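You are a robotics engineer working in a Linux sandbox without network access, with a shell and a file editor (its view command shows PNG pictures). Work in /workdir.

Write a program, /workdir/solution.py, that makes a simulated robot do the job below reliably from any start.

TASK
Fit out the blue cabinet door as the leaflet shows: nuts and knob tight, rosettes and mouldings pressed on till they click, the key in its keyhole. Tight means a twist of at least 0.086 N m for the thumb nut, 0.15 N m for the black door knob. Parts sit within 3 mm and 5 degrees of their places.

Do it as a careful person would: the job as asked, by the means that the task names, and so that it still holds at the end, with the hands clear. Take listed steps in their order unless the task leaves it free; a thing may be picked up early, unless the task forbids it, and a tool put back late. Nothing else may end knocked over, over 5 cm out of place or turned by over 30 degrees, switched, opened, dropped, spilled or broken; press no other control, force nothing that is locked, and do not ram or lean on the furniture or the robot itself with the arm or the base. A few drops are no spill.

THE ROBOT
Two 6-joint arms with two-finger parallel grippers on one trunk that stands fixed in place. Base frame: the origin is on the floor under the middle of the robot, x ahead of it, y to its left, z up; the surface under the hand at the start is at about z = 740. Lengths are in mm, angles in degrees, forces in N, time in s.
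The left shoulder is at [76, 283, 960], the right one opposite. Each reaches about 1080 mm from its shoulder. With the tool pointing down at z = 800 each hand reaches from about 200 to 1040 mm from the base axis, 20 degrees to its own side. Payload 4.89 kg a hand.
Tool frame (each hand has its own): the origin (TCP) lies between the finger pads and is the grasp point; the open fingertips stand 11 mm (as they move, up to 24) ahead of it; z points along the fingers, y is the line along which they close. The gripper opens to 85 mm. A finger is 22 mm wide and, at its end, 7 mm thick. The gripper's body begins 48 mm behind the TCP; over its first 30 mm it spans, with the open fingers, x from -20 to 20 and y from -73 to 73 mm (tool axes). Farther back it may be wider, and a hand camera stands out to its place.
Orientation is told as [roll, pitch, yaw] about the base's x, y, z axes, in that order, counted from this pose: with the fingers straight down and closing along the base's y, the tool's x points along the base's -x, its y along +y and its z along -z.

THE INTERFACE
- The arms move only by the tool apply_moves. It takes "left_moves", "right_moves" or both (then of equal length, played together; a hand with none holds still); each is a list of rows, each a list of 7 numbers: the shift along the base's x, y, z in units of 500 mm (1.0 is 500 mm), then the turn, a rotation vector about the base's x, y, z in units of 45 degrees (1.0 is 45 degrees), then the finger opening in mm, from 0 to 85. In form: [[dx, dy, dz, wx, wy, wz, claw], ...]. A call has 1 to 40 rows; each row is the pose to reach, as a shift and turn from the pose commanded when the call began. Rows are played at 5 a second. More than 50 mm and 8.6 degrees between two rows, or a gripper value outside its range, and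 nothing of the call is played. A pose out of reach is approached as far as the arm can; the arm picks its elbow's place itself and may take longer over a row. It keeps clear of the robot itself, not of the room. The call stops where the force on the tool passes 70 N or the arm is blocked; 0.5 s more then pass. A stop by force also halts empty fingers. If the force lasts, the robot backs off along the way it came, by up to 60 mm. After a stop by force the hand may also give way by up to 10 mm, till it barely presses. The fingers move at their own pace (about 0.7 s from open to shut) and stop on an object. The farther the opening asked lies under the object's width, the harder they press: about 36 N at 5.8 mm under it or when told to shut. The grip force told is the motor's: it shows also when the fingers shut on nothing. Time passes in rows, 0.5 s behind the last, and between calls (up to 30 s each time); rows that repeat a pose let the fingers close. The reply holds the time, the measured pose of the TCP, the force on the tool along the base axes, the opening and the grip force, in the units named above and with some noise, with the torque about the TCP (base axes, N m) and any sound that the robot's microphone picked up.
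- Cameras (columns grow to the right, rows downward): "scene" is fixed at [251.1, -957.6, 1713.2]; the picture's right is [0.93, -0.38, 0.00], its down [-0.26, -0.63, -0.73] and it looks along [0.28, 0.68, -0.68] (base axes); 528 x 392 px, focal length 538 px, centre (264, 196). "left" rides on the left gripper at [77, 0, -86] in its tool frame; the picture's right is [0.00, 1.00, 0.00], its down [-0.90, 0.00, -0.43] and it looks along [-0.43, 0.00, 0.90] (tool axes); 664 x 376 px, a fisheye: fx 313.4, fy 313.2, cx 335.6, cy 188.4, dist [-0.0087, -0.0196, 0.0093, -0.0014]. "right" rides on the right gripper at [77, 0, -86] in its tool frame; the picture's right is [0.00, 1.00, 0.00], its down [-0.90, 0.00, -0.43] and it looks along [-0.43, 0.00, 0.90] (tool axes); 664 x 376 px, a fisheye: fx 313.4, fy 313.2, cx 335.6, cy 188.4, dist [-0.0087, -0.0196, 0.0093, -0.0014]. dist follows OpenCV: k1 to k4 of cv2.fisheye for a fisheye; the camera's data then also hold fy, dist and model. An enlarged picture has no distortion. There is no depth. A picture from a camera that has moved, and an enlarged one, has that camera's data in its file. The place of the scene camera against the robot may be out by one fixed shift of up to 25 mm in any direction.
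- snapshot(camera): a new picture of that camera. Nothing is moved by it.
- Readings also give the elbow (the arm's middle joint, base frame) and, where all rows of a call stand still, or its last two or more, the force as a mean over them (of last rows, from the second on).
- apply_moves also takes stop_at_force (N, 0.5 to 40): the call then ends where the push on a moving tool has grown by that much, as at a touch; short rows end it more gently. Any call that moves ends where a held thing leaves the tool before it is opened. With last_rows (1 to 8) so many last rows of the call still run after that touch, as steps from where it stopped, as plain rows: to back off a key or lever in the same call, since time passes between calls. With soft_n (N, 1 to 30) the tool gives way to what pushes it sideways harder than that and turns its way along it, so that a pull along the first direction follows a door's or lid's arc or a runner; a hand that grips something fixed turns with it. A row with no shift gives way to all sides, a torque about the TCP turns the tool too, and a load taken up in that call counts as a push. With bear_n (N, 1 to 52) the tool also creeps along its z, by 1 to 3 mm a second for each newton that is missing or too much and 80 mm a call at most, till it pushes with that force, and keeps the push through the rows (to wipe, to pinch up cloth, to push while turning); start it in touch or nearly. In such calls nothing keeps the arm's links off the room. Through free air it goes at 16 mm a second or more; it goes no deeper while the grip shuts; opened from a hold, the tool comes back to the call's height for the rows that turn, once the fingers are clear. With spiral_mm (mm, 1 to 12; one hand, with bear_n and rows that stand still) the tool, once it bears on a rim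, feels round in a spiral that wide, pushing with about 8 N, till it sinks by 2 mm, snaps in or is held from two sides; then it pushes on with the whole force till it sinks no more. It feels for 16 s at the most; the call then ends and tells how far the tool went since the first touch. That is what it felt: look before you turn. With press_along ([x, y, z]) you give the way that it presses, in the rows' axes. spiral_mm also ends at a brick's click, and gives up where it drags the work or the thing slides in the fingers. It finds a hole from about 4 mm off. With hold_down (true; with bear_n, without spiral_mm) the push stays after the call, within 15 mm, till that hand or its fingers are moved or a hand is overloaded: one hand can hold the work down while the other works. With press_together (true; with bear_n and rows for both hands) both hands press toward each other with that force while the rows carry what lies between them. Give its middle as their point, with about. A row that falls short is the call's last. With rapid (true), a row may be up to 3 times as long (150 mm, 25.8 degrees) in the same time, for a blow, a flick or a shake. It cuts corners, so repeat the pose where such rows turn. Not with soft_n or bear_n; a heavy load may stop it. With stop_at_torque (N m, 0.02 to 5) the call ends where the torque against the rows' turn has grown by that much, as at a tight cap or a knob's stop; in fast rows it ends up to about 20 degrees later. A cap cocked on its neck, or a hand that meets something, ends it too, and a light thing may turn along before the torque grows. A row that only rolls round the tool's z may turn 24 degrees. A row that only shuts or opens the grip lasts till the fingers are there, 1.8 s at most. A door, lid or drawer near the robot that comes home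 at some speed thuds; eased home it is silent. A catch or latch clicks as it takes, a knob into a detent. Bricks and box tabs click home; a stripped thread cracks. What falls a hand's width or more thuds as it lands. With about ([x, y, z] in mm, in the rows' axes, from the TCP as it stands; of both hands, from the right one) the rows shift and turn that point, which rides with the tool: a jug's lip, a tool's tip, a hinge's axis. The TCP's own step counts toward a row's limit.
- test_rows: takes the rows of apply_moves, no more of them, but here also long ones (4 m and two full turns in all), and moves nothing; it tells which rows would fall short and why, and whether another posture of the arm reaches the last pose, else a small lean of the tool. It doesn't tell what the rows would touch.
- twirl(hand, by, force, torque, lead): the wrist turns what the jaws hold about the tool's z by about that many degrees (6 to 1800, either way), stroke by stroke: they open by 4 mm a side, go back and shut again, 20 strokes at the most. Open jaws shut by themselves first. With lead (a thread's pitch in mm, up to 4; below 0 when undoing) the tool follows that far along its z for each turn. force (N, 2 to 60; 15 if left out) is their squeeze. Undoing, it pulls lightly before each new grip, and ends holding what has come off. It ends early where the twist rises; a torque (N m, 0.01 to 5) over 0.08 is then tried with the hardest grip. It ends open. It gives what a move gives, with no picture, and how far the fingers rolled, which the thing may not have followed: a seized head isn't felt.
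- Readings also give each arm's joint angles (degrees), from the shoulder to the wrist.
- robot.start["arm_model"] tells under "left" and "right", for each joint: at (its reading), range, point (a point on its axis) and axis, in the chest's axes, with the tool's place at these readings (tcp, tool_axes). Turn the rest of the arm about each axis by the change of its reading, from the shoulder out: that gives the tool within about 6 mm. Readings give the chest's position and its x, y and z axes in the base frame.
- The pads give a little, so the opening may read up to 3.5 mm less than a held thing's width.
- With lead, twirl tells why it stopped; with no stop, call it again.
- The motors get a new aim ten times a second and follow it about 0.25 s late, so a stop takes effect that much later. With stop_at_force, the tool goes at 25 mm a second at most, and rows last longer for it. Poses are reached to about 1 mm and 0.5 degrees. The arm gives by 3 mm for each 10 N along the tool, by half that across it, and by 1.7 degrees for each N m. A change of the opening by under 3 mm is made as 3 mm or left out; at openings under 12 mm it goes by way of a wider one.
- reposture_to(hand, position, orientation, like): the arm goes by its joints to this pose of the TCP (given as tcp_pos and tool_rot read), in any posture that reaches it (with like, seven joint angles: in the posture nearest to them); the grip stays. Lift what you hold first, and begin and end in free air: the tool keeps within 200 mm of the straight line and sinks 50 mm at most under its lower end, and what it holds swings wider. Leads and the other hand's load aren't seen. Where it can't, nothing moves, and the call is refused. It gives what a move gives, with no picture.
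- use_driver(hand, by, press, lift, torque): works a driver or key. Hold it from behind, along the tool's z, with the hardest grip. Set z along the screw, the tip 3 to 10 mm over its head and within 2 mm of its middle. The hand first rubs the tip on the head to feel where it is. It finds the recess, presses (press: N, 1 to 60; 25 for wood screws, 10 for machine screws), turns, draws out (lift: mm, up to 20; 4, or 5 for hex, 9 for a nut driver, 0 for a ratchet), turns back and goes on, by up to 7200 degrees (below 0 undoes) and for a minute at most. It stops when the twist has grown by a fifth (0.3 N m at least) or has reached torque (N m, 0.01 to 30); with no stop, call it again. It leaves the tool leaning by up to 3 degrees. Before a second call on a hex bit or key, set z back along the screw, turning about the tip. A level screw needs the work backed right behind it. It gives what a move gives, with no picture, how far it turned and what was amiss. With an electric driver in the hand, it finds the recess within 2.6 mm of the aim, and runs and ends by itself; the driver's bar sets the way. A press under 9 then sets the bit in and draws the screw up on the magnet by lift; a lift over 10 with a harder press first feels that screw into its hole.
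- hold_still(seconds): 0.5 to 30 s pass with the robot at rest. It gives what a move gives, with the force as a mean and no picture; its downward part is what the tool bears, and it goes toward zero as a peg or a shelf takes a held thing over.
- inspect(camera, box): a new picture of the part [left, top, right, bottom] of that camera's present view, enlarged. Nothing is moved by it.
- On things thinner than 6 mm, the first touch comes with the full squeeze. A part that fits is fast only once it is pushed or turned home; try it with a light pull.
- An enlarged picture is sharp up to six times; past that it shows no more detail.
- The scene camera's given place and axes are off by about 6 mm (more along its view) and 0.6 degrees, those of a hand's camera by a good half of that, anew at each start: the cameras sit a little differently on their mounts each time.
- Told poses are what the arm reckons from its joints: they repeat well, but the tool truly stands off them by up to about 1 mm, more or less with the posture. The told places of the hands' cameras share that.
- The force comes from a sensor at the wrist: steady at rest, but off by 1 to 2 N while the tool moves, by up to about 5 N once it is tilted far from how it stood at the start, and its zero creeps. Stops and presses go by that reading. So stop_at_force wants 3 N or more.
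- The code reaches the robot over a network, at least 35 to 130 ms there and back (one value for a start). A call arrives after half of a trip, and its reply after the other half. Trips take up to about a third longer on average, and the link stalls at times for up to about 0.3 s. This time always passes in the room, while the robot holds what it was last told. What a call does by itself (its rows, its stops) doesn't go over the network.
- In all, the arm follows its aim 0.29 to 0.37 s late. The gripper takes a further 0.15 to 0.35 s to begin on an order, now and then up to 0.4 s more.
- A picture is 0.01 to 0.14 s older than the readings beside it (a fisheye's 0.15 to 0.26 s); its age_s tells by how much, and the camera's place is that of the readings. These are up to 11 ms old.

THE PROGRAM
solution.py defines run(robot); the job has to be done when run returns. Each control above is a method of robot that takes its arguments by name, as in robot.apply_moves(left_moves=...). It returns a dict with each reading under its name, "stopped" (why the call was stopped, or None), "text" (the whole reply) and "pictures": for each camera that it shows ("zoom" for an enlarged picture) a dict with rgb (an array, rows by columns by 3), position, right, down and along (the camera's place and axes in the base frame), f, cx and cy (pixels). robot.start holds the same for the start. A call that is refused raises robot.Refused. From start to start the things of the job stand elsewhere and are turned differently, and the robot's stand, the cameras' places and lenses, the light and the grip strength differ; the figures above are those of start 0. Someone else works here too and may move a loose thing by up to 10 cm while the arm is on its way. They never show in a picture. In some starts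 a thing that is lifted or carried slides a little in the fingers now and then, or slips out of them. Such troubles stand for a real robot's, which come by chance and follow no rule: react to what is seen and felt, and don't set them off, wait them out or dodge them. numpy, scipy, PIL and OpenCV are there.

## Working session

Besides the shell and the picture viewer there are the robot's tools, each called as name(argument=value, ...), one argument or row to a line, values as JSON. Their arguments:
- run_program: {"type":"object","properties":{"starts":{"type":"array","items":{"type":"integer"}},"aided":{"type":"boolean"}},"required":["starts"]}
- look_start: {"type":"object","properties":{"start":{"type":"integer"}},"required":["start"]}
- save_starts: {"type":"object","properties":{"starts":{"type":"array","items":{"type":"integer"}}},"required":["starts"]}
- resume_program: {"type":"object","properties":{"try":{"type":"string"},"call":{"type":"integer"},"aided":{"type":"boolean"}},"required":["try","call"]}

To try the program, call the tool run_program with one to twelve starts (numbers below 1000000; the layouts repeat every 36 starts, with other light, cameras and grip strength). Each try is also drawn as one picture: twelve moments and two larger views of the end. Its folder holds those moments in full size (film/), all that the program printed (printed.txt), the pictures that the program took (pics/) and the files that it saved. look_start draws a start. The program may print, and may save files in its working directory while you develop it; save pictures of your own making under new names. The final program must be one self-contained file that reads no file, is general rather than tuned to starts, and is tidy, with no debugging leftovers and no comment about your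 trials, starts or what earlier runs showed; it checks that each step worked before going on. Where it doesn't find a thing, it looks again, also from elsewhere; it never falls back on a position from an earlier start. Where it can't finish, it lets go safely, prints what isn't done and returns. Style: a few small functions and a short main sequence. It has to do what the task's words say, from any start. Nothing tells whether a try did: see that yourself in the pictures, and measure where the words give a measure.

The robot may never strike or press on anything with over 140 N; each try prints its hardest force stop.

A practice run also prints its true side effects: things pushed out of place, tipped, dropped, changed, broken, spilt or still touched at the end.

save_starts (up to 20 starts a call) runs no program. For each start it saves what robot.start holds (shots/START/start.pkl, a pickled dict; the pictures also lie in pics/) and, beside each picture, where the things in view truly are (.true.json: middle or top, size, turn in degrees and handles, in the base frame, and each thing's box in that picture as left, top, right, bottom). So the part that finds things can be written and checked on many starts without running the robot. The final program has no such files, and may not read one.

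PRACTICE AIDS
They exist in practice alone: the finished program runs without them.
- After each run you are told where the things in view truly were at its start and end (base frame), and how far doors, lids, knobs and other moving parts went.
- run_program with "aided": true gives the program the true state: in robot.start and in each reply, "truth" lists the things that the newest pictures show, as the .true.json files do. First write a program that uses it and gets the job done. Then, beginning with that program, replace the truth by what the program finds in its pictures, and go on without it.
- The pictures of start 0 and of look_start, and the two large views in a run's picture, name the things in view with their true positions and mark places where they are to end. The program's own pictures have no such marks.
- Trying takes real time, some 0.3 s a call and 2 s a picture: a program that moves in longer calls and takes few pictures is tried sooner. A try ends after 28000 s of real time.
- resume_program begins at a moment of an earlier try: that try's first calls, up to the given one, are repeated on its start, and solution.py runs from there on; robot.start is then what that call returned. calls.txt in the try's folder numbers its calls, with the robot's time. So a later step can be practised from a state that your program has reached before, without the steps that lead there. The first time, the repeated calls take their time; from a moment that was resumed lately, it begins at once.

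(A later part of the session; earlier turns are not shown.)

```bash
cd /workdir; cat src/e_upright* src/f_anyhow*
```

```text
# ---------------------------------------------------------------- finding parts that stand upright on the table

def probes(mark, margin=3.0):
    """Pairs of points just inside and just outside an outline, as many on each side."""
    if mark.corner:
        turn = np.linspace(0, 2 * np.pi, 24, endpoint=False)
        normals = np.c_[np.cos(turn), np.sin(turn)]
        points = normals * mark.corner
    else:
        normals = np.repeat([(1, 0), (0, 1), (-1, 0), (0, -1)], 8, 0)
        half = np.array([mark.half_x, mark.half_y])
        points = normals * half + np.abs(normals[:, ::-1]) * (half - 4) * np.tile(np.linspace(-1, 1, 8), 4)[:, None]
    return [np.c_[points + side * margin * normals + [mark.x, mark.y], np.zeros(len(points))] for side in (-1, 1)]


def candidates(view, kind, hues, door, area=WORK_AREA, scale=2.0):
    """Where on the table an outline of this kind has its material inside and a step to something else all round."""
    mark, material = kind.mark, kind.material
    layers = [view.pixels(grid(door, area, TABLE - DOOR_TOP + z, scale)) for z in {mark.bottom, mark.top}]
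    seen = np.all([view.sees(layer) for layer in layers], 0)
    matching = cv2.inRange(hues, material.least, material.most)
    fits = np.all([view.sample(matching, layer) > 127 for layer in layers], 0)
    if not (seen & fits).any():
        return
    level = np.min([view.sample(view.logs @ np.float32(material.step), layer) for layer in layers], 0)
    size, pad = int(2 * mark.half_y / scale) + 5, int(125 / scale)
    smooth = cv2.blur(np.where(seen, level, np.median(level[seen])), (size // 2, size // 2))
    cells = np.argwhere(seen & (cv2.morphologyEx(smooth, cv2.MORPH_TOPHAT, np.ones((size, size))) > 0.4)
                        & (cv2.blur(np.float32(fits), (size // 2, size // 2)) > 0.3))
    inside, outside = (np.pad(np.where(seen, layer, np.nan), pad, constant_values=np.nan)
                       for layer in (level - 9 * ~fits, level))
    stride, turns, scores = [inside.shape[1], 1], np.arange(0, 180 if kind.period else 1, 200 / mark.half_x), []
    for yaw in turns:
        inner, outer = (((cells + pad) @ stride)[:, None] + np.int64(np.rint(apply(frame(yaw=yaw), points)[:, :2] / scale))
                        @ stride for points in probes(mark))
        step = inside.ravel()[inner] - outside.ravel()[outer]
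        scores.append(np.nansum(np.clip(2.5 * step - 1.25, -1, 1) + 0.02 * np.clip(step, 0, 4), 1) / step.shape[1])
    score, turn = np.max(scores, 0), turns[np.argmax(scores, 0)]
    for _ in range(8):
        if not len(score) or score.max() < 0.35:
            return
        best = score.argmax()
        x, y = cells[best] * scale + [area.x - area.half_x, area.y - area.half_y]
        yield Part(kind, door @ frame(x, y, TABLE - DOOR_TOP, turn[best]), score[best])
        score[length(cells - cells[best]) * scale < (7 if kind is KNOB else 1.5 * mark.half_y + 5)] = 0


def measure(view, kind, place, reach=4.0):
    """Slides and turns a part from this frame onto the picture's edges. Its quality tells how well they fit."""
    fine = max(0.8, 2 * length(place[:3, 3] - view.eye) / view.focal)

    def placing(values, view):
        return place @ frame(values[0], values[1], 0, values[2] if kind.period else 0), view.camera

    values, share = fit_edges([view], kind.outline, placing, np.zeros(3), np.geomspace(max(reach, fine), fine, 4),
                              kind.material.edge)
    return Part(kind, placing(values, view)[0], share)


def certainty(view, part):
    """Under 1 for a knob without the glint that tells it from a shadow, or a moulding whose length is in doubt."""
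    if part.kind is KNOB:
        points = apply(part.place, np.vstack([rim(disc(radius, 0, 0), 25) for radius in (4, 8, 12)]))
        brightness = view.sample(view.logs, view.pixels(points)[None]).mean(2)
        return 1 if brightness.max() - np.median(brightness) > 0.5 else 0.7
    if part.kind not in (SHORT, LONG):
        return 1
    along = np.arange(-84, 85, 4)
    middle, *sides = view.pixels(apply(part.place, [[(x, y, 10) for x in along] for y in (0, 14, -14)]))[:, None]
    level = view.logs @ np.float32(CREAM.step)
    strip = (view.sample(level, middle) - np.min([view.sample(level, side) for side in sides], 0) > 0.8)[0]
    seen, beyond = view.sees(middle)[0], np.abs(np.abs(along) - 58) < 4
    if part.kind is LONG:
        return 1 if (strip & seen).sum() * 4 > 108 else 0.5
    return 0.5 if (strip & seen & beyond).sum() > 1 else 1 if seen[beyond].all() else 0.8


def refutes(view, part):
    """Whether the picture shows, along a good share of the part's outline, that it isn't there."""
    mark = part.kind.mark
    inner, outer = probes(mark)
    pixels = view.pixels(apply(part.place, [inner - mark.bottom * DOWN, inner - mark.top * DOWN, outer, outer - mark.top * DOWN]))
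    inside, outside = view.sample(view.logs @ np.float32(part.kind.material.step), pixels).reshape(2, 2, -1).min(1)
    return (view.sees(pixels).all(0) & (inside - outside < 0.25)).mean() > 0.3


def table_hues(view, door):
    pixels = view.pixels(grid(door, WORK_AREA, TABLE - DOOR_TOP, 6))
    return view.sample(view.hues, pixels)[view.sees(pixels)]


def detect(view, door):
    """What may be parts that stand upright on the table."""
    table = table_hues(view, door)
    if not len(table):
        return []
    hues = view.hues - np.median(table, 0)
    found = []
    for rough in [part for kind in UPRIGHT_KINDS for part in candidates(view, kind, hues, door)]:
        ways = [measure(view, rough.kind, rough.place @ frame(yaw=yaw))
                for yaw in ((0, 180) if rough.kind is HINGE else (0,))]
        part = max(ways, key=lambda way: way.quality)
        part.quality = (part.quality + rough.quality) / 2 * certainty(view, part)
        found.append(part)
    return found


def best_apart(parts):
    """The best of the parts that don't overlap; a large one goes before the small ones that its pieces resemble."""
    kept = []
    for part in sorted(parts, key=lambda part: -part.quality - 0.15 * np.log(part.kind.mark.half_x * part.kind.mark.half_y)):
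        if not any(part.overlaps(other) for other in kept):
            kept.append(part)
    return kept


# ---------------------------------------------------------------- finding a part that may lie any way up

class Scan:
    """A picture, made ready for scoring many frames of one kind of part near a point."""

    def __init__(self, view, kind, point, obstacles):
        self.view, self.shape, self.nearness = view, kind.shape, {}
        self.zoom = view.focal / length(point - view.eye)
        shades = cv2.GaussianBlur(np.sqrt(view.rgb + np.float32(15)), (0, 0), 1.4)
        dx, dy = (125 * cv2.Sobel(shades, cv2.CV_32F, *order) for order in ((1, 0), (0, 1)))
        edges = cv2.Canny(np.int16(dx), np.int16(dy), 90, 180, L2gradient=True) > 0
        turn = np.degrees(np.arctan2((2 * dx * dy).sum(2), (dx * dx - dy * dy).sum(2))) / 2 + 90
        gaps = (np.uint8(~edges | (np.abs(wrap(turn - way, 180)) > 16)) for way in range(0, 180, 15))
        self.distances = [cv2.convertScaleAbs(cv2.distanceTransform(gap, cv2.DIST_L2, 3), alpha=5) for gap in gaps]
        hues = np.float32(view.hues - view.table_hue)
        self.foreign = np.int8(30) * (cv2.inRange(hues, kind.material.least, kind.material.most).ravel() == 0)
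        self.light = view.logs.mean(2).ravel()
        self.cover = view.cover(obstacles).ravel()

    def near(self, spread):
        """For edges that run in each of 12 directions: by how many percent each pixel is nearer to one than its
        neighbours are."""
        if spread not in self.nearness:
            bell = 100 * np.exp(-(np.arange(256, dtype=np.float32) / 5 / max(spread * self.zoom, 1.3)) ** 2, dtype=np.float32)
            layers, size = (bell[distances] for distances in self.distances), int(self.zoom * (8 + 4 * spread))
            self.nearness = {spread: np.ravel([np.int8(np.rint(layer - cv2.blur(layer, (size, size)))) for layer in layers])}
        return self.nearness[spread]

    def project(self, places, points):
        """Column, row and height of the points at each of the frames."""
        lens = np.c_[self.view.focal * np.eye(3, 2), np.r_[self.view.centre, 1]] @ inverse(self.view.camera)[:3]
        rows = np.float32(np.concatenate([lens @ places, places[:, 2:3]], 1))
        x, y, depth, height = np.swapaxes(rows[..., :3] @ np.swapaxes(points, -1, -2) + rows[..., 3:], 0, 1)
        return x / depth, y / depth, height

    def cells(self, x, y):
        rows, columns = self.view.free.shape
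        return np.int32(np.clip(y + 0.5, 0, rows - 1)) * columns + np.int32(np.clip(x + 0.5, 0, columns - 1))

    def socket(self, places, x):
        """1 where a hole in the underside shows dark, -1 where it doesn't, 0 where it can't be seen."""
        ring = np.float32([(x + r * a, r * b, 0) for r in (1.4, 4.6) for a, b in ((1, 0), (0, 1), (-1, 0), (0, -1))])
        *pixels, height = self.project(places, ring)
        cells = self.cells(*pixels)
        dark = np.sort(self.light[cells[:, 4:]], 1)[:, 1] - self.light[cells[:, :4]].mean(1)
        facing = (unit(places[:, :3, 3] - self.view.eye) * places[:, :3, 2]).sum(1) > 0.3
        return np.clip(10 * dark - 1.5, -1, 1) * facing * (self.cover[cells] < height + 3).all(1)

    def score(self, places, spread, every):
        """How well the part's edges, at each frame, lie within the spread of the picture's, with its colour inside."""
        sights = np.einsum('nij,ni->nj', places[:, :3, :3], self.view.eye - places[:, :3, 3]) - self.shape.middle
        outlines = self.shape.outlines[NEAREST_SIGHT[tuple(np.int32(20.5 + 20 * unit(sights)).T)], ::every]
        x, y, height = self.project(places, outlines.reshape(len(places), -1, 3))
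        dx, dy, x, y = x[:, 1::2] - x[:, ::2], y[:, 1::2] - y[:, ::2], x[:, ::2], y[:, ::2]
        cells, way = self.cells(x, y), np.int32(np.arctan2(dy, dx) * np.float32(12 / np.pi) + 24.5) % 12
        inward = np.float32(1.5 * self.zoom) / (np.hypot(dx, dy) + 1e-6)
        merit = self.near(spread)[way * len(self.cover) + cells] - self.foreign[self.cells(x + dy * inward, y - dx * inward)]
        score = np.where(self.cover[cells] < height[:, ::2] + 3, merit, 10).mean(1) / 100
        if spread <= 1 and self.shape.sockets:
            score += 0.08 * np.mean([self.socket(places, x) for x in self.shape.sockets], 0)
        sunk = np.clip(TABLE - 0.5 - height.min(1), 0, 9)
        return score - 0.1 * sunk + 0.02 * places[:, 2, 2]  # a tie goes to the right way up


def scores(scans, places, spread, every=1):
    return np.concatenate([np.mean([scan.score(batch, spread, every) for scan in scans], 0)
                           for batch in np.array_split(places, len(places) // 2000 + 1)])


def about_middle(shape, changes):
    return frame(*shape.middle) @ frames(changes) @ frame(*-shape.middle)


def climb(scans, places, spread, rounds):
    """Nudges each frame at random toward a better score. Returns the frames and their scores, the best first."""
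    shape, every, each = scans[0].shape, 2 if spread > 1 else 1, np.arange(len(places))
    levers = np.array([np.delete(shape.size, axis).max() / 2 for axis in range(3)])
    for _ in range(rounds):
        size = (len(places), 11, 6)
        nudges = RANDOM.normal(0, spread, size) * RANDOM.choice([0.15, 0.4, 1], size[:2])[..., None] \
            * (RANDOM.random(size) < 0.5) * np.r_[1 + shape.size / 80, 57 / levers]
        nudges[:, 0] = 0
        trials = places[:, None] @ about_middle(shape, nudges)
        merits = scores(scans, trials.reshape(-1, 4, 4), spread, every).reshape(size[:2])
        places, best = trials[each, merits.argmax(1)], merits.max(1)
    return places[np.argsort(-best)], -np.sort(-best)


def scatter(shape, point, radius, door, count=20000):
    """Frames at random in which a part might lie within the radius of a point: on the table, the door or other parts."""
    postures = np.vstack([shape.rests[::10], np.repeat(np.r_[np.eye(3), -np.eye(3)], [15, 15, 15, 15, 15, 90], 0)])
    downs = unit(RANDOM.choice(postures, count) + RANDOM.normal(0, 0.2, (count, 3)) * (RANDOM.random((count, 1)) < 0.4))
    turns = np.c_[np.arctan2(-downs[:, 1], -downs[:, 2]), np.arcsin(downs[:, 0]), RANDOM.uniform(-np.pi, np.pi, count)]
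    upturned = np.float32(shape.stood(frames(np.c_[0 * turns, np.degrees(turns)]) @ frame(*-shape.middle), 0))
    for _ in range(5 + int(radius ** 2 / 200)):
        spots = point + RANDOM.uniform(-radius, radius, (count, 3))
        on_door = (np.abs(apply(inverse(door), spots))[:, :2] < (130, 165)).all(1) & (RANDOM.random(count) < 0.7)
        spots[:, 2] = np.where(on_door, DOOR_TOP, TABLE) + RANDOM.uniform(0, 25, count) * (RANDOM.random(count) < 0.3)
        places = upturned.copy()
        places[:, :3, 3] += spots
        yield places


def likely_places(scans, batches, obstacles, count):
    """Rough frames for the part, grown from the best of many, that lie apart and inside no known thing."""
    shape = scans[0].shape

    def sift(places, apart, most):
        middles, kept = apply(places, [shape.middle])[:, 0], []
        for index in np.flatnonzero(clearance(middles, obstacles) > 1):
            if len(kept) < most and (length(middles[kept] - middles[index]) < 12).sum() < apart:
                kept.append(index)
        return places[kept]

    places = np.vstack([batch[np.argsort(-scores(scans, batch, 4, 5))[:len(batch) // 20]] for batch in batches])
    places = places[np.argsort(-scores(scans, places, 4))]
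    for spread, rounds, most in ((4, 10, 400), (2, 16, 160), (1, 16, 60)):
        places = sift(places, most // count + 1, most)
        if len(places):
            places, _ = climb(scans, places, spread, rounds)
    return sift(places, 1, count) if count > 1 else sift(places, 6, 6)


def best_place(scans, places):
    """The frame that fits best, grown from these and from the same turned over or slid along, and its score."""
    shape = scans[0].shape
    turns = [(0, 0, 0, roll, pitch, yaw) for roll in (0, 90, 180, 270) for pitch, yaw in ((0, 0), (0, 180), (90, 0), (-90, 0))]
    slides = np.arange(-0.5, 0.5, 4 / shape.radius)[:, None] * shape.radius * np.eye(6)[shape.size.argmax()]
    places, _ = climb(scans, np.vstack([places, *(places[:2, None] @ about_middle(shape, [*turns, *slides]))]), 2, 8)
    places, _ = climb(scans, places, 1, 15)
    places, merits = climb(scans, places[:12], 0.5, 25)
    return places[0], merits[0]


def steadied(shape, place):
    """A measured frame, put right where the part evidently rests on the table or the door."""
    rest = shape.settled(place[None])[0]
    if rest[2, :3] @ place[2, :3] > np.cos(np.radians(6)):
        for level in (TABLE, DOOR_TOP):
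            if -3 < shape.bottom(place) - level < 2.4:
                rest[:2, 3] += (apply(place, [shape.middle]) - apply(rest, [shape.middle]))[0, :2]
                return shape.stood(rest if rest[2, 2] > 0.9999 else place, level)
    return place


def bit_first(scans, place):
    """The frame of a key whose bit is hidden in a slot, turned so that the bit is where the slot shows dark."""
    ways, slot = np.array([place, place @ frame(yaw=180)]), np.float32(box((6, 7.5, 9), (-0.5, 0.5), (15,)))
    return ways[sum(scan.light[scan.cells(*scan.project(ways, slot)[:2])].mean(1) for scan in scans).argmin()]


def closings(part):
    """The yaws at which level fingers meet the part squarely."""
    is_round = not part.kind.period or part.kind is PANEL
    axes = part.place[:3, (2, 0) if is_round else np.argsort(-part.kind.shape.size)].T
    x, y, _ = next(axis for axis in axes if abs(axis[2]) < 0.97)
    return np.degrees(np.arctan2(y, x)) + np.arange(0, 360, 30 if is_round and abs(axes[0, 2]) >= 0.97 else 90)


def contact(x, y, z):
    """For a surface in the frame of the fingertips: its middle and width between the pads, and how deep in them it
    is held. None if they don't meet it well inside their edges and opposite each other."""
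    margin = np.minimum(11 - np.abs(x), z)
    x, y, z, margin = (values[margin > 0] for values in (x, y, z, margin))
    if len(x) < 40:
        return None
    sides = [y < y.min() + 0.25, y > y.max() - 0.25]
    depth = min(margin[side].mean() for side in sides)
    askew = np.hypot(*[values[sides[0]].mean() - values[sides[1]].mean() for values in (x, z)])
    if depth > 1 and askew < 4 + 0.15 * np.ptp(y) and 3 < np.ptp(y) < 78:
        return (y.min() + y.max()) / 2, np.ptp(y), min(depth, 5) - 0.2 * askew
    return None


def pinches(part):
    """Grips with level fingers, at any lean, that get a sound hold on the part as it lies."""
    grips, skin = [], apply(part.place, part.kind.shape.skin)
    for yaw, lean in itertools.product(closings(part), (-40, -28, -15, 0, 15, 28, 40, 50, 60)):
        base, tilt = frame(*part.middle[:2], part.bottom, yaw), frame(pitch=lean)
        level = apply(inverse(base), skin)
        x, y, z = np.float32(apply(inverse(tilt), level).T)
        spans = np.ptp(level, axis=0)
        for along, height in itertools.product(np.linspace(level[:, 0].min(), level[:, 0].max(), 9 + 4 * int(spans[0] / 40)),
                                               np.arange(1, spans[2] - 2.5, 3.5)):
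            tip = apply(inverse(tilt), [(along, 0, height)])[0] - [11 * np.sign(lean), 0, 0]
            if held := contact(x - tip[0], y, z - tip[2]):
                hand = base @ tilt @ frame(tip[0], held[0], tip[2] + fingertip(held[1]))
                grip = Grip(inverse(part.place) @ hand, held[1], 8 * (5 - held[2]) + 0.2 * np.hypot(along, held[0]))
                balls = gripper(grip.opening)
                way = apply(hand, balls[:, :3]) + np.array([0, 5, 12, 25])[:, None, None] * -DOWN
                if (clearance(way, [(part.place, part.kind.solid)]) > balls[:, 3] + 0.5).all():
                    grips.append(grip)
    return [grips[index] for index in RANDOM.permutation(len(grips))[:1500]]
```

```bash
cd /workdir; cat src/g_bench*
```

```text
# ---------------------------------------------------------------- what is where, and how to get there

CARRY = TABLE + 88  # a carried part's lowest point clears everything on the table and the door at this height
LOOKOUTS = [(-190, -60), (10, -60), (220, -60), (220, -320), (10, -320), (-190, -320),
            (-190, 170), (10, 170), (220, 170), (220, 410), (10, 410), (-190, 410)]
SPOTS = sorted(itertools.product(range(-300, 101, 25), range(-350, 351, 25)),
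               key=lambda spot: np.hypot(spot[0] + 190, 0.6 * spot[1]))  # where parts may be put down
RELEASES = frames([(0, 0, 0, roll, pitch, 0) for roll in (0, 45, -45) for pitch in np.arange(-80, 81, 2.5 + roll ** 2 / 160)])

# goal: the part's frame where it is to be let go.
Plan = namedtuple('Plan', 'ease part arm grip goal')


def hover(hands, bottoms):
    """The poses above some hand frames at which what reaches down to the bottoms is at the carrying height."""
    poses = poses_of(hands)
    poses[..., 2] += CARRY - bottoms
    return poses


def solids(parts):
    return [(part.place, part.kind.solid) for part in parts]


def easiest(plans):
    return max((plan for plan in plans if plan and np.isfinite(plan.ease)), key=lambda plan: plan.ease, default=None)


def releases(take):
    """Ways to let a held part go over the origin, as (cost, frame, frame at rest). It should end the right way up
    or nearer to that, and fall little."""
    shape, balls = take.part.kind.shape, gripper(take.grip.opening)
    places = shape.stood(RELEASES @ inverse(take.grip.hand), 0)
    rests = shape.settled(places, 12)
    lift = np.maximum(0.6 - (apply(places @ take.grip.hand, balls[:, :3])[..., 2] - balls[:, 3]).min(1), 0)
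    middles, ends = (apply(each, [shape.middle])[:, 0] for each in (places, rests))
    turn, tilt = (np.degrees(np.arccos(np.clip(cosine, -1, 1)))
                  for cosine in ((places[:, 2, :3] * rests[:, 2, :3]).sum(1), rests[:, 2, 2]))
    costs = middles[:, 2] - ends[:, 2] + 3 * lift + 0.2 * turn + np.where(tilt > 1, 90 + tilt / 3, 0) \
        + 10 * (RELEASES[:, 2, 1] != 0)
    for index in np.argsort(costs)[:3]:
        home = frame(*-ends[index, :2])
        yield costs[index], frame(z=lift[index]) @ home @ places[index], home @ rests[index]


class Bench:
    def __init__(self, robot):
        self.arms = [Arm(robot, 'right'), Arm(robot, 'left')]
        self.door = rough_door([View(picture) for picture in robot.start['pictures'].values()])
        self.leaflet, self.fixtures = None, []
        self.stock = Counter(HOLDER if seat.kind is KEY else seat.kind for seat in SEATS)  # what should lie about
        self.seen, self.fitted, self.duds, self.last_seen = [], [], [], {}
        self.held = None  # the plan for the part that is in a hand
        self.setbacks = 0  # in the present step; the more there were, the more the plans vary

    def lookouts(self):
        return apply(self.door, [(x, y, 0) for x, y in LOOKOUTS])

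    def loose(self, kind=None):
        """The parts that still lie about: of each kind the likeliest of those seen."""
        likeliest = sorted(self.seen, key=lambda part: (part.sure, part.quality), reverse=True)
        return [part for each in ([kind] if kind else self.stock)
                for part in [part for part in likeliest if part.kind is each][:self.stock[each]]]

    def furniture(self):
        if self.leaflet is None:
            return [(self.door, ROOM + DOOR + [block(200, 420, -330, 330, -32, 100), block(250, 420, -330, 330, -32, 240)])]
        return [(self.door, ROOM + DOOR)] + [(self.leaflet @ place, prisms) for place, prisms in LEAFLET] + self.fixtures

    def known(self):
        """What is sure to be there, and may hide a part."""
        return [(self.door, DOOR[:6] + ROOM[3:])] + self.furniture()[1:] \
            + solids(self.fitted + [part for part in self.loose() if part.sure])

    def obstacles(self, arm, without=(), more=()):
        resting = [(frames(other.rest), [disc(100, -30, 330)]) for other in self.arms if other is not arm]
        parts = [part for part in [*self.loose(), *self.fitted, *more] if part not in without]
        return self.furniture() + [(np.eye(4), [TRUNK])] + resting + solids(parts)

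    def is_dud(self, part):
        return any(dud.kind is part.kind and length(dud.middle - part.middle) < 12 for dud in self.duds)

    def note(self, view):
        """Brings the list of the parts that stand on the table up to date with a picture."""
        examined, others = ([part for part in self.seen if part.examined is flag] for flag in (True, False))
        for place, prisms in [(self.door, [prism]) for prism in DOOR[:6] + ROOM[3:]] + self.furniture()[1:] \
                + solids(self.fitted + examined):
            view.hide(apply(place, cloud(prisms, 10)))
        fresh = [part for part in detect(view, self.door) if self.room(part, part.place[None], [])[0] > -4]
        fresh = best_apart([part for part in fresh if not self.is_dud(part)])
        for part in others:
            twin = next((other for other in fresh if part.matches(other)), None)
            if twin:
                fresh.remove(twin)
                part.place = twin.place if twin.quality > part.quality else part.place
                part.quality = max(part.quality, twin.quality)
            elif part.upright and length(part.at - view.eye) < min(1.5 * (view.eye[2] - TABLE), 360) and refutes(view, part):
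                part.quality, self.last_seen[part.kind] = 0, part.middle
        self.seen = examined + best_apart([part for part in others + fresh if part.quality > 0.42])

    def route(self, arm, target, opening, load):
        """Poses by way of which the arm gets to the target without touching anything."""
        start, target, obstacles = arm.pose, arm.unwound(target), self.obstacles(arm)
        allowed = np.minimum(arm.gaps([start, target], opening, obstacles, load).min(0) - 2, 3)
        hubs = apply(self.door, [(x, y, z) for x in (-220, -100, 20) for y in (-250, 0, 250) for z in (150, 270)])
        ways = [[]] + [[np.r_[hub, start[3:]], np.r_[hub, target[3:]]] for hub in hubs]
        ways += [[np.r_[start[:3], 0, 0, start[5]], *way, np.r_[target[:3], 0, 0, target[5]]] for way in ways]
        ways += [[raised(start, up), *[raised(pose, up * (pose[2] < CARRY + 90)) for pose in way], raised(target, up)]
                 for way in ways for up in (50, 130)]
        ways = [arm.unwound([start, *way, target]) for way in ways]
        for way in sorted(ways, key=lambda way: length(np.diff(way[:, :3], axis=0)).sum() + 10 * len(way)):
            if all((arm.gaps(line(a, b, 25), opening, obstacles, load) > allowed).all() for a, b in zip(way, way[1:])):
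                return way[1:]
        raise Trouble(f'the {arm.side} arm has no free way')

    def go(self, arm, target, claw=None, load=None):
        """Takes one arm to a pose in free air, after the other has gone to rest."""
        for other in self.arms:
            if other is not arm and not other.resting:
                for pose in self.route(other, other.rest, round(other.width), None):
                    other.reach(pose)
        for pose in self.route(arm, target, max(round(arm.width), claw or 0), load):
            arm.reach(pose, claw)

    def arms_for(self, point):
        """Both arms, first the one on the point's side."""
        return self.arms if apply(inverse(self.door), [point])[0, 1] < 40 else self.arms[::-1]

    def look_at(self, point, height=310, yaw=0):
        """A picture of a point of the table, from above it or as near to that as either hand gets."""
        offsets = np.array([(x, y, 0) for x in range(-300, 101, 20) for y in range(-160, 161, 40)], float)
        ideal = frames(np.r_[point[:2], TABLE + height, 0, 0, yaw]) @ frame(-20)
        poses = poses_of(ideal) + np.c_[offsets, 0 * offsets][np.argsort(length(offsets), kind='stable')]
        for batch, arm in itertools.product(np.array_split(poses, 9), self.arms_for(point)):
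            free = arm.gaps(batch, 85, self.obstacles(arm)).min(1) > 3
            if free.any():
                self.go(arm, batch[free.argmax()], 85)
                return arm.picture()
        raise Trouble('no place to look from')

    def look_round(self, point, radius):
        """Pictures of a ball round a point by one hand, from four directions that are free and far apart."""
        yaw, slant, far = np.array(list(itertools.product(range(0, 360, 20), (10, 24, 38, 48), (190, 240, 300)))).T
        yaw = yaw + RANDOM.uniform(0, 20)
        sights = frames(np.c_[np.zeros((len(yaw), 4)), -slant, yaw])[:, :3, 2]
        eyes = np.c_[point + sights * (far + radius)[:, None], np.zeros((len(yaw), 2)), yaw]
        poses = poses_of(frames(eyes) @ frame(*-Arm.CAMERA[:3, 3]))
        clear = clearance(point + sights[:, None] * np.arange(15, 200, 8)[:, None], self.known()).min(1)
        options = [(arm, arm.gaps(poses, 85, self.obstacles(arm)).min(1) > 3) for arm in self.arms_for(point)]
        arm, free = options[int(options[1][1].sum() > 1.3 * options[0][1].sum())]
        if not free.any():
            return []
        merit = np.where(free, 3 * np.clip(clear, -5, 7) - far / 12 - 3 * np.maximum(slant - 38, 0), -np.inf)
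        apart, picks = slant / 5, []
        while len(picks) < 4:
            picks.append((merit + apart).argmax())
            apart = np.degrees(np.arccos(np.clip(sights @ sights[picks].T, -1, 1))).min(1)
        views = []
        for pose in sorted(arm.unwound(poses[picks]), key=lambda pose: pose[5]):
            self.go(arm, pose, 85)
            views.append(arm.picture(point, radius))
        return views

    def ease(self, arm, hands, bottoms, opening, obstacles):
        """How well the hand comes straight down to each frame, for a part that reaches down so far: -inf if it can't."""
        low, high = poses_of(hands), hover(hands, bottoms)
        score, ok = np.full(len(hands), -np.inf), arm.links(hands)[2] > 0
        if ok.any():
            gaps = np.min([arm.gaps(low[ok] + share * (high - low)[ok], opening, obstacles) for share in (0, 0.3, 1)], 0)
            tight = (np.maximum(8 - gaps[:, 1:], 0) ** 2).sum(1) + 0.3 * np.maximum(40 - gaps[:, -1], 0)
            turned = 0.1 * np.abs(low[ok, 5]) + np.abs(low[ok, 4]) + RANDOM.uniform(0, 15 * self.setbacks, ok.sum())
            score[ok] = np.where(gaps.min(1) > 0.4, -tight - turned, -np.inf)
        return score

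    def takes(self, part, grips, without=(), more=()):
        """The plans, as yet without a goal, by which either hand can take a part: the easiest first."""
        plans, skin = [], apply(part.place, part.kind.shape.skin[::10])
        if above := solids([*self.fitted, *more]):
            gaps = clearance(skin - np.arange(0, 50, 4)[:, None, None] * DOWN, above).min(1)
            if gaps.min() < min(gaps[0], 2) - 1:  # it lies under something
                return []
        for arm, opening in itertools.product(self.arms, {grip.opening for grip in grips}):
            alike = [grip for grip in grips if grip.opening == opening]
            scores = self.ease(arm, part.place @ np.array([grip.hand for grip in alike]), part.bottom, opening,
                               self.obstacles(arm, [part, *without], more))
            plans += [Plan(score - grip.flaw, part, arm, grip, None) for score, grip in zip(scores, alike)]
        return sorted((plan for plan in plans if np.isfinite(plan.ease)), key=lambda plan: -plan.ease)

    def direct(self, part, seat):
        """The easiest plan that takes a part straight to its seat, or None."""
        kind, plans = part.kind, []
        takes = self.takes(part, kind.grips((0,) if kind in THREADS or kind in PUSHES else (0, -15, -28, 15, 28)))
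        if kind is KEY:
            takes = takes if part.place[2, 2] > 0.95 else self.takes(part, pinches(part))
        for arm in self.arms:
            own = [take for take in takes if take.arm is arm][:(400 if kind is KEY else 24) if kind.period else 1]
            goals = [arm.door @ seat.place @ frame(yaw=yaw) for yaw in range(0, 360, kind.period or 15)]
            ways = [take._replace(goal=goal) for take in own for goal in goals]
            if ways:
                scores = self.ease(arm, np.array([way.goal @ way.grip.hand for way in ways]), goals[0][2, 3],
                                   max(take.grip.opening for take in own), self.obstacles(arm, [part]))
                plans += [way._replace(ease=way.ease + score) for way, score in zip(ways, scores)]
        return easiest(plans)

    def awkward(self):
        """The loose parts that have fallen over, and those that the fittings before them will cover or hem in."""
        kinds = [seat.kind for seat in SEATS]
        for part in (part for part in self.loose() if part.kind not in (KEY, HOLDER)):
            earlier = [Part(seat.kind, self.door @ seat.place) for seat in SEATS[:kinds.index(part.kind)]]
            gone = [other for other in self.loose() if other.kind in kinds[:len(earlier)]]
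            x, y, _ = np.abs(apply(inverse(self.door), [part.at])[0])
            if not part.upright or (PANEL in kinds[:len(earlier)] if x < 51 and y < 89 else
                                    x < 220 and y < 220 and not self.takes(part, part.kind.grips(), gone, earlier)):
                yield part

    def room(self, part, places, neighbours):
        """How far the part would be from the furniture and the neighbours in each of these frames on the table."""
        others = solids(other for other in neighbours if other is not part)
        skin = part.kind.shape.skin
        return clearance(apply(places, skin[::len(skin) // 150]),
                         [(self.door, ROOM[1:] + DOOR)] + self.furniture()[1:] + others).min(1)

    def aside(self, takes):
        """A plan, from one of these, that puts the part on a free spot of the table, as upright as can be; or None."""
        firsts = {}
        for take in takes:  # the best two for each arm and turn of the hand
            firsts.setdefault((take.arm, *np.rint(take.grip.hand[:3, :3].ravel() * 20)), []).append(take)
        ways = [(cost - 0.15 * take.ease, take, *places) for alike in firsts.values() for take in alike[:4] + alike[4::12]
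                for cost, *places in releases(take)]
        spots = self.door @ frames([(x, y, TABLE - DOOR_TOP, 0, 0, yaw) for x, y in SPOTS for yaw in range(0, 360, 30)])
        free = None
        for _, take, place, rest in sorted(ways, key=lambda way: way[0])[:60]:
            part, arm = take.part, take.arm
            if free is None:
                free = spots[self.room(part, spots @ rest, self.loose()) > 25]
                free = free[length(free[:, :2, 3] - part.middle[:2]) > 20][:360]
            goals = free[self.room(part, free @ rest, self.loose()) > 25] @ place
            scores = self.ease(arm, goals @ take.grip.hand, TABLE, take.grip.opening, self.obstacles(arm, [part]))
            if np.isfinite(scores).any():
                return take._replace(goal=goals[(scores - 0.1 * np.arange(len(scores))).argmax()])
        return None

    def press(self, part, shifts, leans=(0,)):
        """The easiest plan that sets the shut fingers on the part's top and goes with it by these shifts, or None."""
        skin = apply(part.place, part.kind.shape.skin)
        top = np.r_[part.middle[:2], skin[length((skin - part.middle)[:, :2]) < 9, 2].max()] + shifts[0]
        tips = np.array([frame(*top, yaw, lean) @ frame(-11 * np.sign(lean), 0, fingertip(0))
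                         for yaw in range(0, 360, 15) for lean in leans])
        plans = []
        for arm in self.arms:
            scores = np.min([self.ease(arm, frame(*shift - shifts[0]) @ tips, part.bottom, 0, self.obstacles(arm, [part]))
                             for shift in shifts], 0)
            grip = Grip(inverse(part.place) @ tips[scores.argmax()], 0, 0)
            plans.append(Plan(scores.max(), part, arm, grip, frame(*shifts[-1] - shifts[0]) @ part.place))
        return easiest(plans)

    def drag(self, part):
        """A plan that slides a part, under the shut fingers, to where they can get round it, or None."""
        grips = pinches(part)[:150]
        for far, angle in itertools.product((15, 30, 50, 75, 105, 140), np.radians(range(0, 360, 30))):
            along = np.array([np.cos(angle), np.sin(angle), 0])
            way = np.array([frame(*step * along) @ part.place for step in np.linspace(0, far, 8)])
            room = self.room(part, way, self.loose())
            if room.min() < min(room[0] - 0.5, 4):
                continue
            ends = self.takes(Part(part.kind, way[-1]), grips, [part])
            behind = np.array([-5, far / 2 - 5, far - 5])[:, None] * along  # so that the fingers hook a crest if they slide
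            plan = ends and ends[0].ease > -150 and self.press(part, behind, (0, -20, -35, -45, 20, 35, 45))
            if plan:
                return plan
        return None
```

```bash
cd /workdir; cat src/h_job*; cat dev/fast.py dev/log.py dev/drop.py
```

```text
# ---------------------------------------------------------------- looking

def door_views(bench, arm):
    """Pictures of the door from different places and turns of one hand."""
    heading, views = np.degrees(arm.heading(bench.door[:3, 3])), []
    spots = [(-140, 0, 228, 0), (-30, 110 * arm.sign, 228, 0), (-30, -110 * arm.sign, 228, 0)]
    for x, y, z, yaw in spots + [(0, 0, 158, heading + turn) for turn in (-115, 0, 115)]:
        bench.go(arm, np.r_[bench.door[:3, 3] + (x, y, z), 0, 0, yaw], 85)
        views.append(arm.picture())
    return views


def hide_door(views, door):
    for view, prism in itertools.product(views, DOOR[:6]):
        view.hide(apply(door, cloud([prism], 10)))


def find_door(bench, arm):
    """Finds the door as this hand has it, the error of its camera, and the table's hue in it."""
    for _ in range(3):
        views = door_views(bench, arm)
        arm.door, arm.camera_error, share = calibrate(views, rough_door(views[:3]))
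        bench.door = arm.door
        if share > 0.4:
            hide_door(views, arm.door)
            arm.table_hue = np.median(np.vstack([table_hues(view, arm.door) for view in views]), 0)
            return
    raise Lost('the door was not found')


def survey(bench):
    """Finds the door, the leaflet and the loose parts, which all stand upright at first."""
    for arm in bench.arms:
        arm.reach(arm.rest)
    for arm in bench.arms:
        find_door(bench, arm)
    views = [bench.look_at(spot) for spot in bench.lookouts()]
    hide_door(views, bench.door)
    bench.leaflet = find_leaflet([view for view, (x, _) in zip(views, LOOKOUTS) if x > 200], bench.door)
    while views:
        bench.note(views.pop(0))
    for side in (1, -1):  # the door's window is deep, so the camera has to be right over it
        bench.note(bench.look_at(apply(bench.door, [(0, 47 * side, 0)])[0], 200, 90 * side))
    for part in bench.loose():
        part.sure = part.quality > 0.6


def scan_round(bench, kind, point, radius, count):
    """Looks round a point. Returns the pictures, and so many rough frames for a part of this kind within the radius."""
    known = bench.known()
    scans = [Scan(view, kind, point, known) for view in bench.look_round(point, radius + kind.shape.radius)]
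    return scans, likely_places(scans, scatter(kind.shape, point, radius, bench.door), known, count) if scans else []


def examine(bench, part):
    """Finds out from close by how a part lies. Returns whether it is there."""
    bench.seen = [other for other in bench.seen if other is not part]
    kind, bench.last_seen[part.kind] = part.kind, part.middle
    scans, places = scan_round(bench, kind, part.middle, 15 + kind.shape.radius / 4, 1)
    place, score = best_place(scans, places) if len(places) else (None, 0)
    if score < 0.35:
        bench.duds.append(part)
        return False
    place = bit_first(scans, place) if kind is KEY and place[2, 2] > 0.9 else steadied(kind.shape, place)
    found = Part(kind, place, score, sure=True, examined=True)
    bench.seen = [other for other in bench.seen if other.sure or clearance([other.middle], solids([found]))[0] > 8] + [found]
    return True


def search(bench, kind):
    """Looks over the bench patch by patch, outward from where a missing part was last, till it shows."""
    near = bench.last_seen.get(kind, bench.door[:3, 3])
    for shift in (0, 90):
        steps = sorted(itertools.product(range(shift - 900, 901, 180), repeat=2), key=lambda step: np.hypot(*step))
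        for spot in np.r_[near[:2], TABLE + 25] + np.c_[steps, np.zeros(len(steps))]:
            if distance(WORK_AREA, apply(inverse(bench.door), [spot]))[0] < 60:
                scans, places = scan_round(bench, kind, spot, 100, 4)
                likely = [Part(kind, place) for place in places if scores(scans, place[None], 1)[0] > 0.24]
                if any(examine(bench, part) for part in likely if not bench.is_dud(part)):
                    return
        bench.duds.clear()
    raise Lost(f'a {kind.name} was not found')


def aim(bench, plan, opening):
    """Brings the hand over a part and measures it. Returns whether it still lies as planned."""
    arm, part, before = plan.arm, plan.part, plan.part.place
    above = hover(before @ plan.grip.hand, part.bottom)
    bench.go(arm, above, 85 if arm.gaps(above, 85, bench.obstacles(arm)).min() > 3 else opening)
    view = arm.picture()
    if part.examined:
        part.sure = scores([Scan(view, part.kind, part.middle, bench.known()[:1])], before[None], 3)[0] > 0.08
    close = measure(view, part.kind, before) if part.upright else Part(part.kind, before)
    bench.note(view)
    if not part.sure or part not in bench.loose():
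        return False
    if close.quality > 0.35:
        part.place = close.place
    return length(part.at - before[:3, 3]) < 4 and abs(poses_of(inverse(before) @ part.place)[5]) < 5


# ---------------------------------------------------------------- handling

def descend(arm, pose, opening):
    """Comes down on a pose in stages, which evens out the joints' friction, and stops at anything in the way."""
    arm.stay(opening, rows=1)
    arm.reach(raised(pose, 50))
    arm.reach(raised(pose, 16), stop_at_force=8)
    if arm.move(pose, step=3, stop_at_force=6) and arm.pose[2] > pose[2] + 2.5:
        raise Trouble(f'something is in the way of the {arm.side} hand')


def lower(arm, pose, free):
    """Lowers the hand, through the last free mm gently, till it touches. Returns how far over the pose it is then."""
    arm.reach(raised(pose, free + 12), stop_at_force=8)
    arm.reach(raised(pose, free + 3), step=3, stop_at_force=8)
    arm.move(raised(pose, -3), step=1.2, stop_at_force=3)
    return arm.pose[2] - pose[2]


def lift(arm):
    arm.move(raised(arm.pose, max(CARRY + 30 - arm.pose[2], 10)), step=25)


def let_go(arm, opening):
    """Opens the fingers, draws them back and lifts them."""
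    arm.stay(opening)
    arm.move(poses_of(frames(arm.pose) @ frame(z=20)), step=10)
    lift(arm)


def holds(plan):
    return abs(plan.arm.width - plan.grip.width) < 2.5 + 0.1 * plan.grip.width


def check_grip(plan):
    if not holds(plan):
        raise Trouble(f'the {plan.part.kind.name} is not in the fingers as it should be')


def take(bench, plan):
    """Grips and lifts a part. Returns the plan with the grip as it came out."""
    part, arm, grip = plan.part, plan.arm, plan.grip
    bench.seen.remove(part)
    bench.duds.clear()
    bench.last_seen[part.kind] = part.middle
    descend(arm, poses_of(part.place @ grip.hand), grip.opening)
    arm.stay(0)
    check_grip(plan)
    miss = apply(inverse(part.place @ grip.hand), [arm.pose[:3]])[0]
    bench.held = plan = plan._replace(grip=grip._replace(hand=grip.hand @ frame(miss[0], 0, miss[2])))
    arm.reach(hover(frames(arm.pose), part.bottom), step=25)
    return plan


def carry(bench, plan, height):
    """Brings the held part to a height over its goal."""
    kind, arm, hand = plan.part.kind, plan.arm, plan.grip.hand
    bench.go(arm, hover(plan.goal @ hand, kind.shape.bottom(plan.goal)), load=apply(inverse(hand), cloud(kind.solid, 12)))
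    arm.reach(raised(poses_of(plan.goal @ hand), height))
    check_grip(plan)


def release(bench):
    let_go(bench.held.arm, bench.held.grip.opening)
    bench.held = None


def put_down(bench, plan):
    carry(bench, plan, 35)
    lower(plan.arm, poses_of(plan.goal @ plan.grip.hand), 6)
    release(bench)
    bench.seen.append(Part(plan.part.kind, plan.part.kind.shape.settled(plan.goal[None])[0], 1, examined=True))


def drag(bench, plan):
    arm, part, pose = plan.arm, plan.part, poses_of(plan.part.place @ plan.grip.hand)
    bench.seen.remove(part)
    bench.last_seen[part.kind] = Part(part.kind, plan.goal).middle
    arm.stay(0)
    arm.reach(raised(pose, 45))
    lower(arm, pose, 8)
    way = line(arm.aim, arm.aim + np.r_[plan.goal[:3, 3] - part.at, 0, 0, 0], 5)
    arm.play([arm.aim] * 4 + list(way), bear_n=6, press_along=[0, 0, -1])
    let_go(arm, 0)


def make_reachable(bench, parts):
    """Moves one of these parts, or else a part that hems it in, a step toward where it can go to its seat."""
    neighbours = [other for other in bench.loose() if other not in parts and other.kind is not HOLDER
                  and clearance(apply(other.place, other.kind.shape.skin), solids(parts)).min() < 20]
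    for part in parts + neighbours:
        if plan := bench.aside(bench.takes(part, pinches(part))):
            if aim(bench, plan, plan.grip.opening):
                put_down(bench, take(bench, plan))
            return
    for part in parts:
        if plan := bench.drag(part):
            if aim(bench, plan, 0):
                drag(bench, plan)
            return
    parts[0].sure = False
    raise Trouble(f'a {parts[0].kind.name} cannot be reached')


def recover(bench):
    """After some trouble: puts down a part that is still held, and frees the hands."""
    plan = bench.held
    if plan and holds(plan):
        lift(plan.arm)
        put_down(bench, bench.aside([plan]) or plan._replace(goal=plan.part.place))
    elif plan:
        bench.last_seen[plan.part.kind] = plan.arm.pose[:3]
    bench.held = None
    for arm in bench.arms:
        if arm.pose[2] < CARRY + 20:
            let_go(arm, arm.claw or min(arm.width + 6, 85))


# ---------------------------------------------------------------- fitting

def line_up(bench, plan):
    """The pose that seats the held part, from one picture that shows both it and the door."""
    arm, grip = plan.arm, plan.grip.hand
    view, hand = arm.picture(), frames(arm.pose)
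    held = Part(plan.part.kind, hand @ inverse(grip))
    if held.kind is HINGE:
        held = measure(view, HINGE, held.place, 3)
        if held.quality < 0.35:
            raise Trouble('the hinge has moved in the fingers')
        grip = inverse(held.place) @ hand
    for part in [held, *bench.fitted]:
        view.hide(apply(part.place, cloud(part.kind.solid, 12)))
    return poses_of(door_shift(view, arm.door) @ plan.goal @ grip)


def set_on(plan, pose, seat):
    """Lowers the held part over its studs or into its hole, feeling round for them if need be."""
    if lower(plan.arm, pose, seat.entry) > seat.rest + 1.7 and seat.kind is not HINGE:
        plan.arm.stay(rows=5, bear_n=7, press_along=[0, 0, -1], spiral_mm=4)
    check_grip(plan)
    if plan.arm.pose[2] - pose[2] > seat.rest + 3.2:
        raise Trouble(f'the {seat.kind.name} does not go on')


def screw_down(arm, kind, pose, least):
    """Twirls a part till it is tight, which it can't be before the least turn. Returns whether it came tight.

    The fingers keep their height, clear of the hinge, as it runs down in them.
    """
    turned = 0
    for _ in range(8):
        stop = arm.call('twirl', hand=arm.side, by=1800, force=15, torque=THREADS[kind], lead=0.1) or ''
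        turned += float(arm.reply['text'].split('fingers rolled:')[1].split()[0])
        if 'rose to the torque' in stop and turned > least:
            return True
        if stop:  # a twist that comes early is a finger that touches below; else the fingers have slipped off above
            pose = raised(pose, 0.8 if 'twist' in stop else -0.8)
        pose[5] = arm.pose[5]
        arm.stay(kind.width + 8)
        arm.play([raised(pose, 4), raised(pose, 4), raised(pose, 2), pose])
    return False


def press_home(bench, part, force):
    """Presses on the middle of a part with the shut fingers. Returns whether it clicked."""
    plan = bench.press(part, np.zeros((1, 3)))
    if plan is None:
        return False
    arm, clicks, hand = plan.arm, plan.arm.clicks, part.place @ plan.grip.hand
    bench.go(arm, hover(hand, part.bottom), 0)
    lower(arm, poses_of(hand), 4)
    arm.stay(rows=10, bear_n=force)
    let_go(arm, 0)
    return arm.clicks > clicks


def install(bench, plan, seat):
    """Takes a part to its seat and makes it fast. Returns whether it was felt or heard to go home."""
    kind, arm, clicks = seat.kind, plan.arm, plan.arm.clicks
    plan = take(bench, plan)
    carry(bench, plan, seat.entry + 20)
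    pose = line_up(bench, plan)
    set_on(plan, pose, seat)
    home = kind not in THREADS or screw_down(arm, kind, raised(pose, seat.rest), 1800)
    if kind in PUSHES and abs(plan.grip.hand[0, 3]) < 20:
        arm.stay(rows=10, bear_n=PUSHES[kind])
    release(bench)
    if kind in PUSHES:
        home = arm.clicks > clicks or press_home(bench, Part(kind, plan.goal), PUSHES[kind])
    if not home:
        bench.seen.append(Part(kind, plan.goal, 1, examined=True))
    return home


def on_seat(bench, part, seat):
    x, y, z, roll, pitch, yaw = poses_of(inverse(bench.door @ seat.place) @ part.place)
    return np.hypot(x, y) < 2.5 and z < seat.rest + 2.5 and np.hypot(roll, pitch) < 8 \
        and abs(wrap(yaw, seat.kind.period or 1)) < 5


def make_fast(bench, part, seat):
    """Presses or screws home a part that was found resting on its seat."""
    kind, part.place = part.kind, bench.door @ seat.place
    if kind in PUSHES and not press_home(bench, part, PUSHES[kind] + 15):
        print(f'Not sure: a {kind.name} was pressed on, but no click was heard')
    if kind in THREADS:
        part.place = part.place @ frame(z=seat.rest)
        plan = easiest(bench.takes(part, kind.grips()))
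        if plan is None:
            raise Lost(f'a {kind.name} cannot be reached to tighten it')
        hand = plan.arm.door @ seat.place @ frame(z=seat.rest) @ plan.grip.hand
        bench.go(plan.arm, hover(hand, part.bottom), plan.grip.opening)
        descend(plan.arm, poses_of(hand), plan.grip.opening)
        tight = screw_down(plan.arm, kind, poses_of(hand), -1)
        let_go(plan.arm, plan.grip.opening)
        if not tight:
            raise Lost(f'a {kind.name} does not come tight')
    bench.seen.remove(part)


def advance(bench, seat):
    """Does the next thing that a step of the leaflet needs. Returns whether the step is done."""
    parts = bench.loose(seat.kind)
    if doubtful := [part for part in bench.loose() if not part.sure]:
        examine(bench, doubtful[0])
    elif missing := [kind for kind, count in bench.stock.items() if len(bench.loose(kind)) < count]:
        search(bench, missing[0])
    elif seated := [part for part in parts if on_seat(bench, part, seat)]:
        make_fast(bench, seated[0], seat)
        return True
    elif awkward := next(bench.awkward(), None):
        make_reachable(bench, [awkward])
    elif plan := easiest([bench.direct(part, seat) for part in parts]):
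        return aim(bench, plan, plan.grip.opening) and install(bench, plan, seat)
    else:
        make_reachable(bench, parts)
    return False


def turn_to_key(bench):
    """From here on the key is a part of its own, to be examined in its holder."""
    for holder in bench.loose(HOLDER):
        bench.fixtures.append((holder.place, [WOOD_BLOCK]))
        bench.seen = [Part(KEY, holder.place @ KEY_TIP, 1, examined=True)]
    bench.stock = Counter([KEY])


def fit(bench, seat):
    """One step of the leaflet, taken up again after any trouble."""
    bench.setbacks, troubled = 0, False
    while bench.setbacks < 12:
        try:
            if troubled:
                recover(bench)
            troubled = False
            if any(advance(bench, seat) for _ in range(20)):
                bench.stock[seat.kind] -= 1
                bench.fitted.append(Part(seat.kind, bench.door @ seat.place))
                return
            bench.setbacks += 4
        except Trouble as trouble:
            print(trouble)
            bench.setbacks, troubled = bench.setbacks + 1, True
    raise Lost(f'a {seat.kind.name} could not be fitted')


def withdraw(bench):
    try:
        recover(bench)
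        for arm in bench.arms:
            bench.go(arm, arm.rest)
    except Trouble as trouble:
        print(trouble)


def run(robot):
    bench = Bench(robot)
    try:
        survey(bench)
        for seat in SEATS:
            if seat.kind is KEY:
                turn_to_key(bench)
            fit(bench, seat)
    except (Lost, Trouble) as trouble:
        print(f'Stopped: {trouble}. Not fitted:', ', '.join(seat.kind.name for seat in SEATS[len(bench.fitted):]))
    withdraw(bench)


def screw_down(arm, kind, pose, least):
    return True


# ---- dev only
import pickle as _pk, traceback as _tb, sys as _sys, builtins as _bi
_LOG, _CALLS, _LAST = [], [], {'t': 0, 'n': 0}
def _stack():
    f, names = _sys._getframe(2), []
    while f and f.f_code.co_name != '_run' and len(names) < 12:
        if f.f_code.co_name == 'run': break
        names.append(f.f_code.co_name); f = f.f_back
    return '/'.join(n for n in names[::-1] if n not in ('call', 'play', 'move', 'reach', '_logged', '<listcomp>') and n[0] != '_')
def print(*a):
    with open('told.txt', 'a') as f: _bi.print(f"[{_LAST['n']} {_LAST['t']:.0f}s]", *[str(x)[:130] for x in a], file=f)
class _Spy:
    def __init__(s, robot): s._r = robot; s.start = robot.start; s.Refused = robot.Refused; s.n = 0
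    def __getattr__(s, name):
        def call(**k):
            r = getattr(s._r, name)(**k); s.n += 1; _LAST['reply'] = r; _LAST['n'] = s.n
            if 'time_s' in r:
                _LAST['t'] = r['time_s']
                side = k.get('hand') or ('left' if 'left_moves' in k else 'right')
                _CALLS.append(dict(n=s.n, t=r['time_s'], name=name, side=side, where=_stack(), opts={a: b for a, b in k.items() if 'moves' not in a}, stop=r['stopped'],
                    pose=np.r_[r[side + '_tcp_pos'], r[side + '_tool_rot']], w=r[side + '_grip_width'], F=r[side + '_contact_force'], M=r[side + '_moment'], step=len(_LAST['bench'].fitted) if 'bench' in _LAST else 0, plan=(lambda p: p and (p.part.kind.name, p.part.place, p.grip.hand, p.goal, p.grip.width))(_loc('plan')),
                    extra=[l for l in r['text'].split('\n') if not l.startswith(('left_', 'right_', 'chest', 'time_s', 'left joints', 'right joints', 'stopped in', 'stops so'))]))
            return r
        return call
_init = Bench.__init__
def _init2(self, robot): _init(self, robot); _LAST['bench'] = self
Bench.__init__ = _init2
def _loc(name):
    f = _sys._getframe(2)
    while f:
        if name in f.f_locals: return f.f_locals[name]
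        f = f.f_back
_picture = Arm.picture
def _logged(self, *a, **k):
    v = _picture(self, *a, **k); r = _LAST['reply']; b = _LAST.get('bench'); plan = _loc('plan'); grip = plan and plan.grip.hand; pose = _loc('pose')
    p = dict(r['pictures']['zoom']); p['rgb'] = None
    _LOG.append(dict(pic=p, error=self.camera_error, hue=self.table_hue, pose=self.pose, width=self.width, side=self.side, door=self.door, truth=r.get('truth'), t=_LAST.get('t'), n=_LAST['n'], tag=_stack(),
        leaflet=b and b.leaflet, step=b and len(b.fitted), seen=b and [(q.kind.name, q.place, q.quality, q.sure) for q in b.seen], fitted=b and [(q.kind.name, q.place) for q in b.fitted],
        plan=plan and (plan.part.kind.name, plan.part.place, plan.grip.hand, plan.goal), grip=grip, target=pose))
    return v
Arm.picture = _logged
_survey = survey
def survey(bench):
    _survey(bench)
    print('survey', ' '.join(f'{p.kind.name[:2]}{p.quality:.2f}' for p in bench.loose())[:125], '|', ' '.join(f'{p.kind.name[:2]}{p.quality:.2f}' for p in bench.seen if p not in bench.loose()))
_examine = examine
def examine(bench, part):
    found = _examine(bench, part); p = found and bench.seen[-1]
    print('examine', part.kind.name, np.round(part.middle), found and (np.round(p.middle, 1), 'tilt %.0f q %.2f' % (np.degrees(np.arccos(min(p.place[2, 2], 1))), p.quality)))
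    return found
def _told(f):
    def told(bench, thing, *a):
        print(f.__name__, getattr(thing, 'name', None) or thing.part.kind.name)
        return f(bench, thing, *a)
    told.__name__ = '_told'
    return told
search, put_down, drag = _told(search), _told(put_down), _told(drag)
_run = run
def run(robot):
    try:
        _run(_Spy(robot))
    except Exception:
        _bi.print('CRASH', _tb.format_exc()[-700:])
    finally:
        _pk.dump(_LOG, open('log.pkl', 'wb')); _pk.dump(_CALLS, open('calls.pkl', 'wb'))
        import resource; u = resource.getrusage(resource.RUSAGE_SELF); _bi.print('fitted', len(_LAST['bench'].fitted), 'MB', u.ru_maxrss // 1024, 'cpu', round(u.ru_utime))


_carry, _rng = carry, []
def carry(bench, plan, height):
    if not _rng: _rng.append(np.random.default_rng(int(abs(plan.part.at[0] * 1000))))
    rng, arm, kind = _rng[0], plan.arm, plan.part.kind
    if _sys._getframe(1).f_code.co_name != 'install' or rng.random() > {NUT: 0.15, ROSETTE: 0.15, KEY: 0.6}.get(kind, 0.28) * (0.3 if bench.setbacks else 1):
        return _carry(bench, plan, height)
    hand = plan.grip.hand
    target = bench.route(arm, hover(plan.goal @ hand, kind.shape.bottom(plan.goal)), round(arm.width), apply(inverse(hand), cloud(kind.solid, 12)))[0]
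    way = line(arm.aim, target, 44)[:20]
    k = rng.integers(0, max(len(way) - 1, 1)); way = way[:k + 3]
    way[:, 3] += np.minimum(np.arange(len(way)) + 1, 3) * rng.uniform(-4, 4)
    here, ahead = frames(arm.aim), frames(way)
    turns = Rotation.from_matrix(ahead[:, :3, :3] @ here[:3, :3].T).as_rotvec(degrees=True)
    rows = np.c_[(ahead[:, :3, 3] - here[:3, 3]) / 500, turns / 45, np.where(np.arange(len(way)) >= k, plan.grip.width + 12, 0)]
    arm.call('apply_moves', **{arm.side + '_moves': rows.tolist()}, rapid=True)
    arm.stay(plan.grip.width + 12)
    arm.stay(0)
    raise Trouble(f'INJECTED drop of {kind.name} at {arm.pose[:3].round()}')
```

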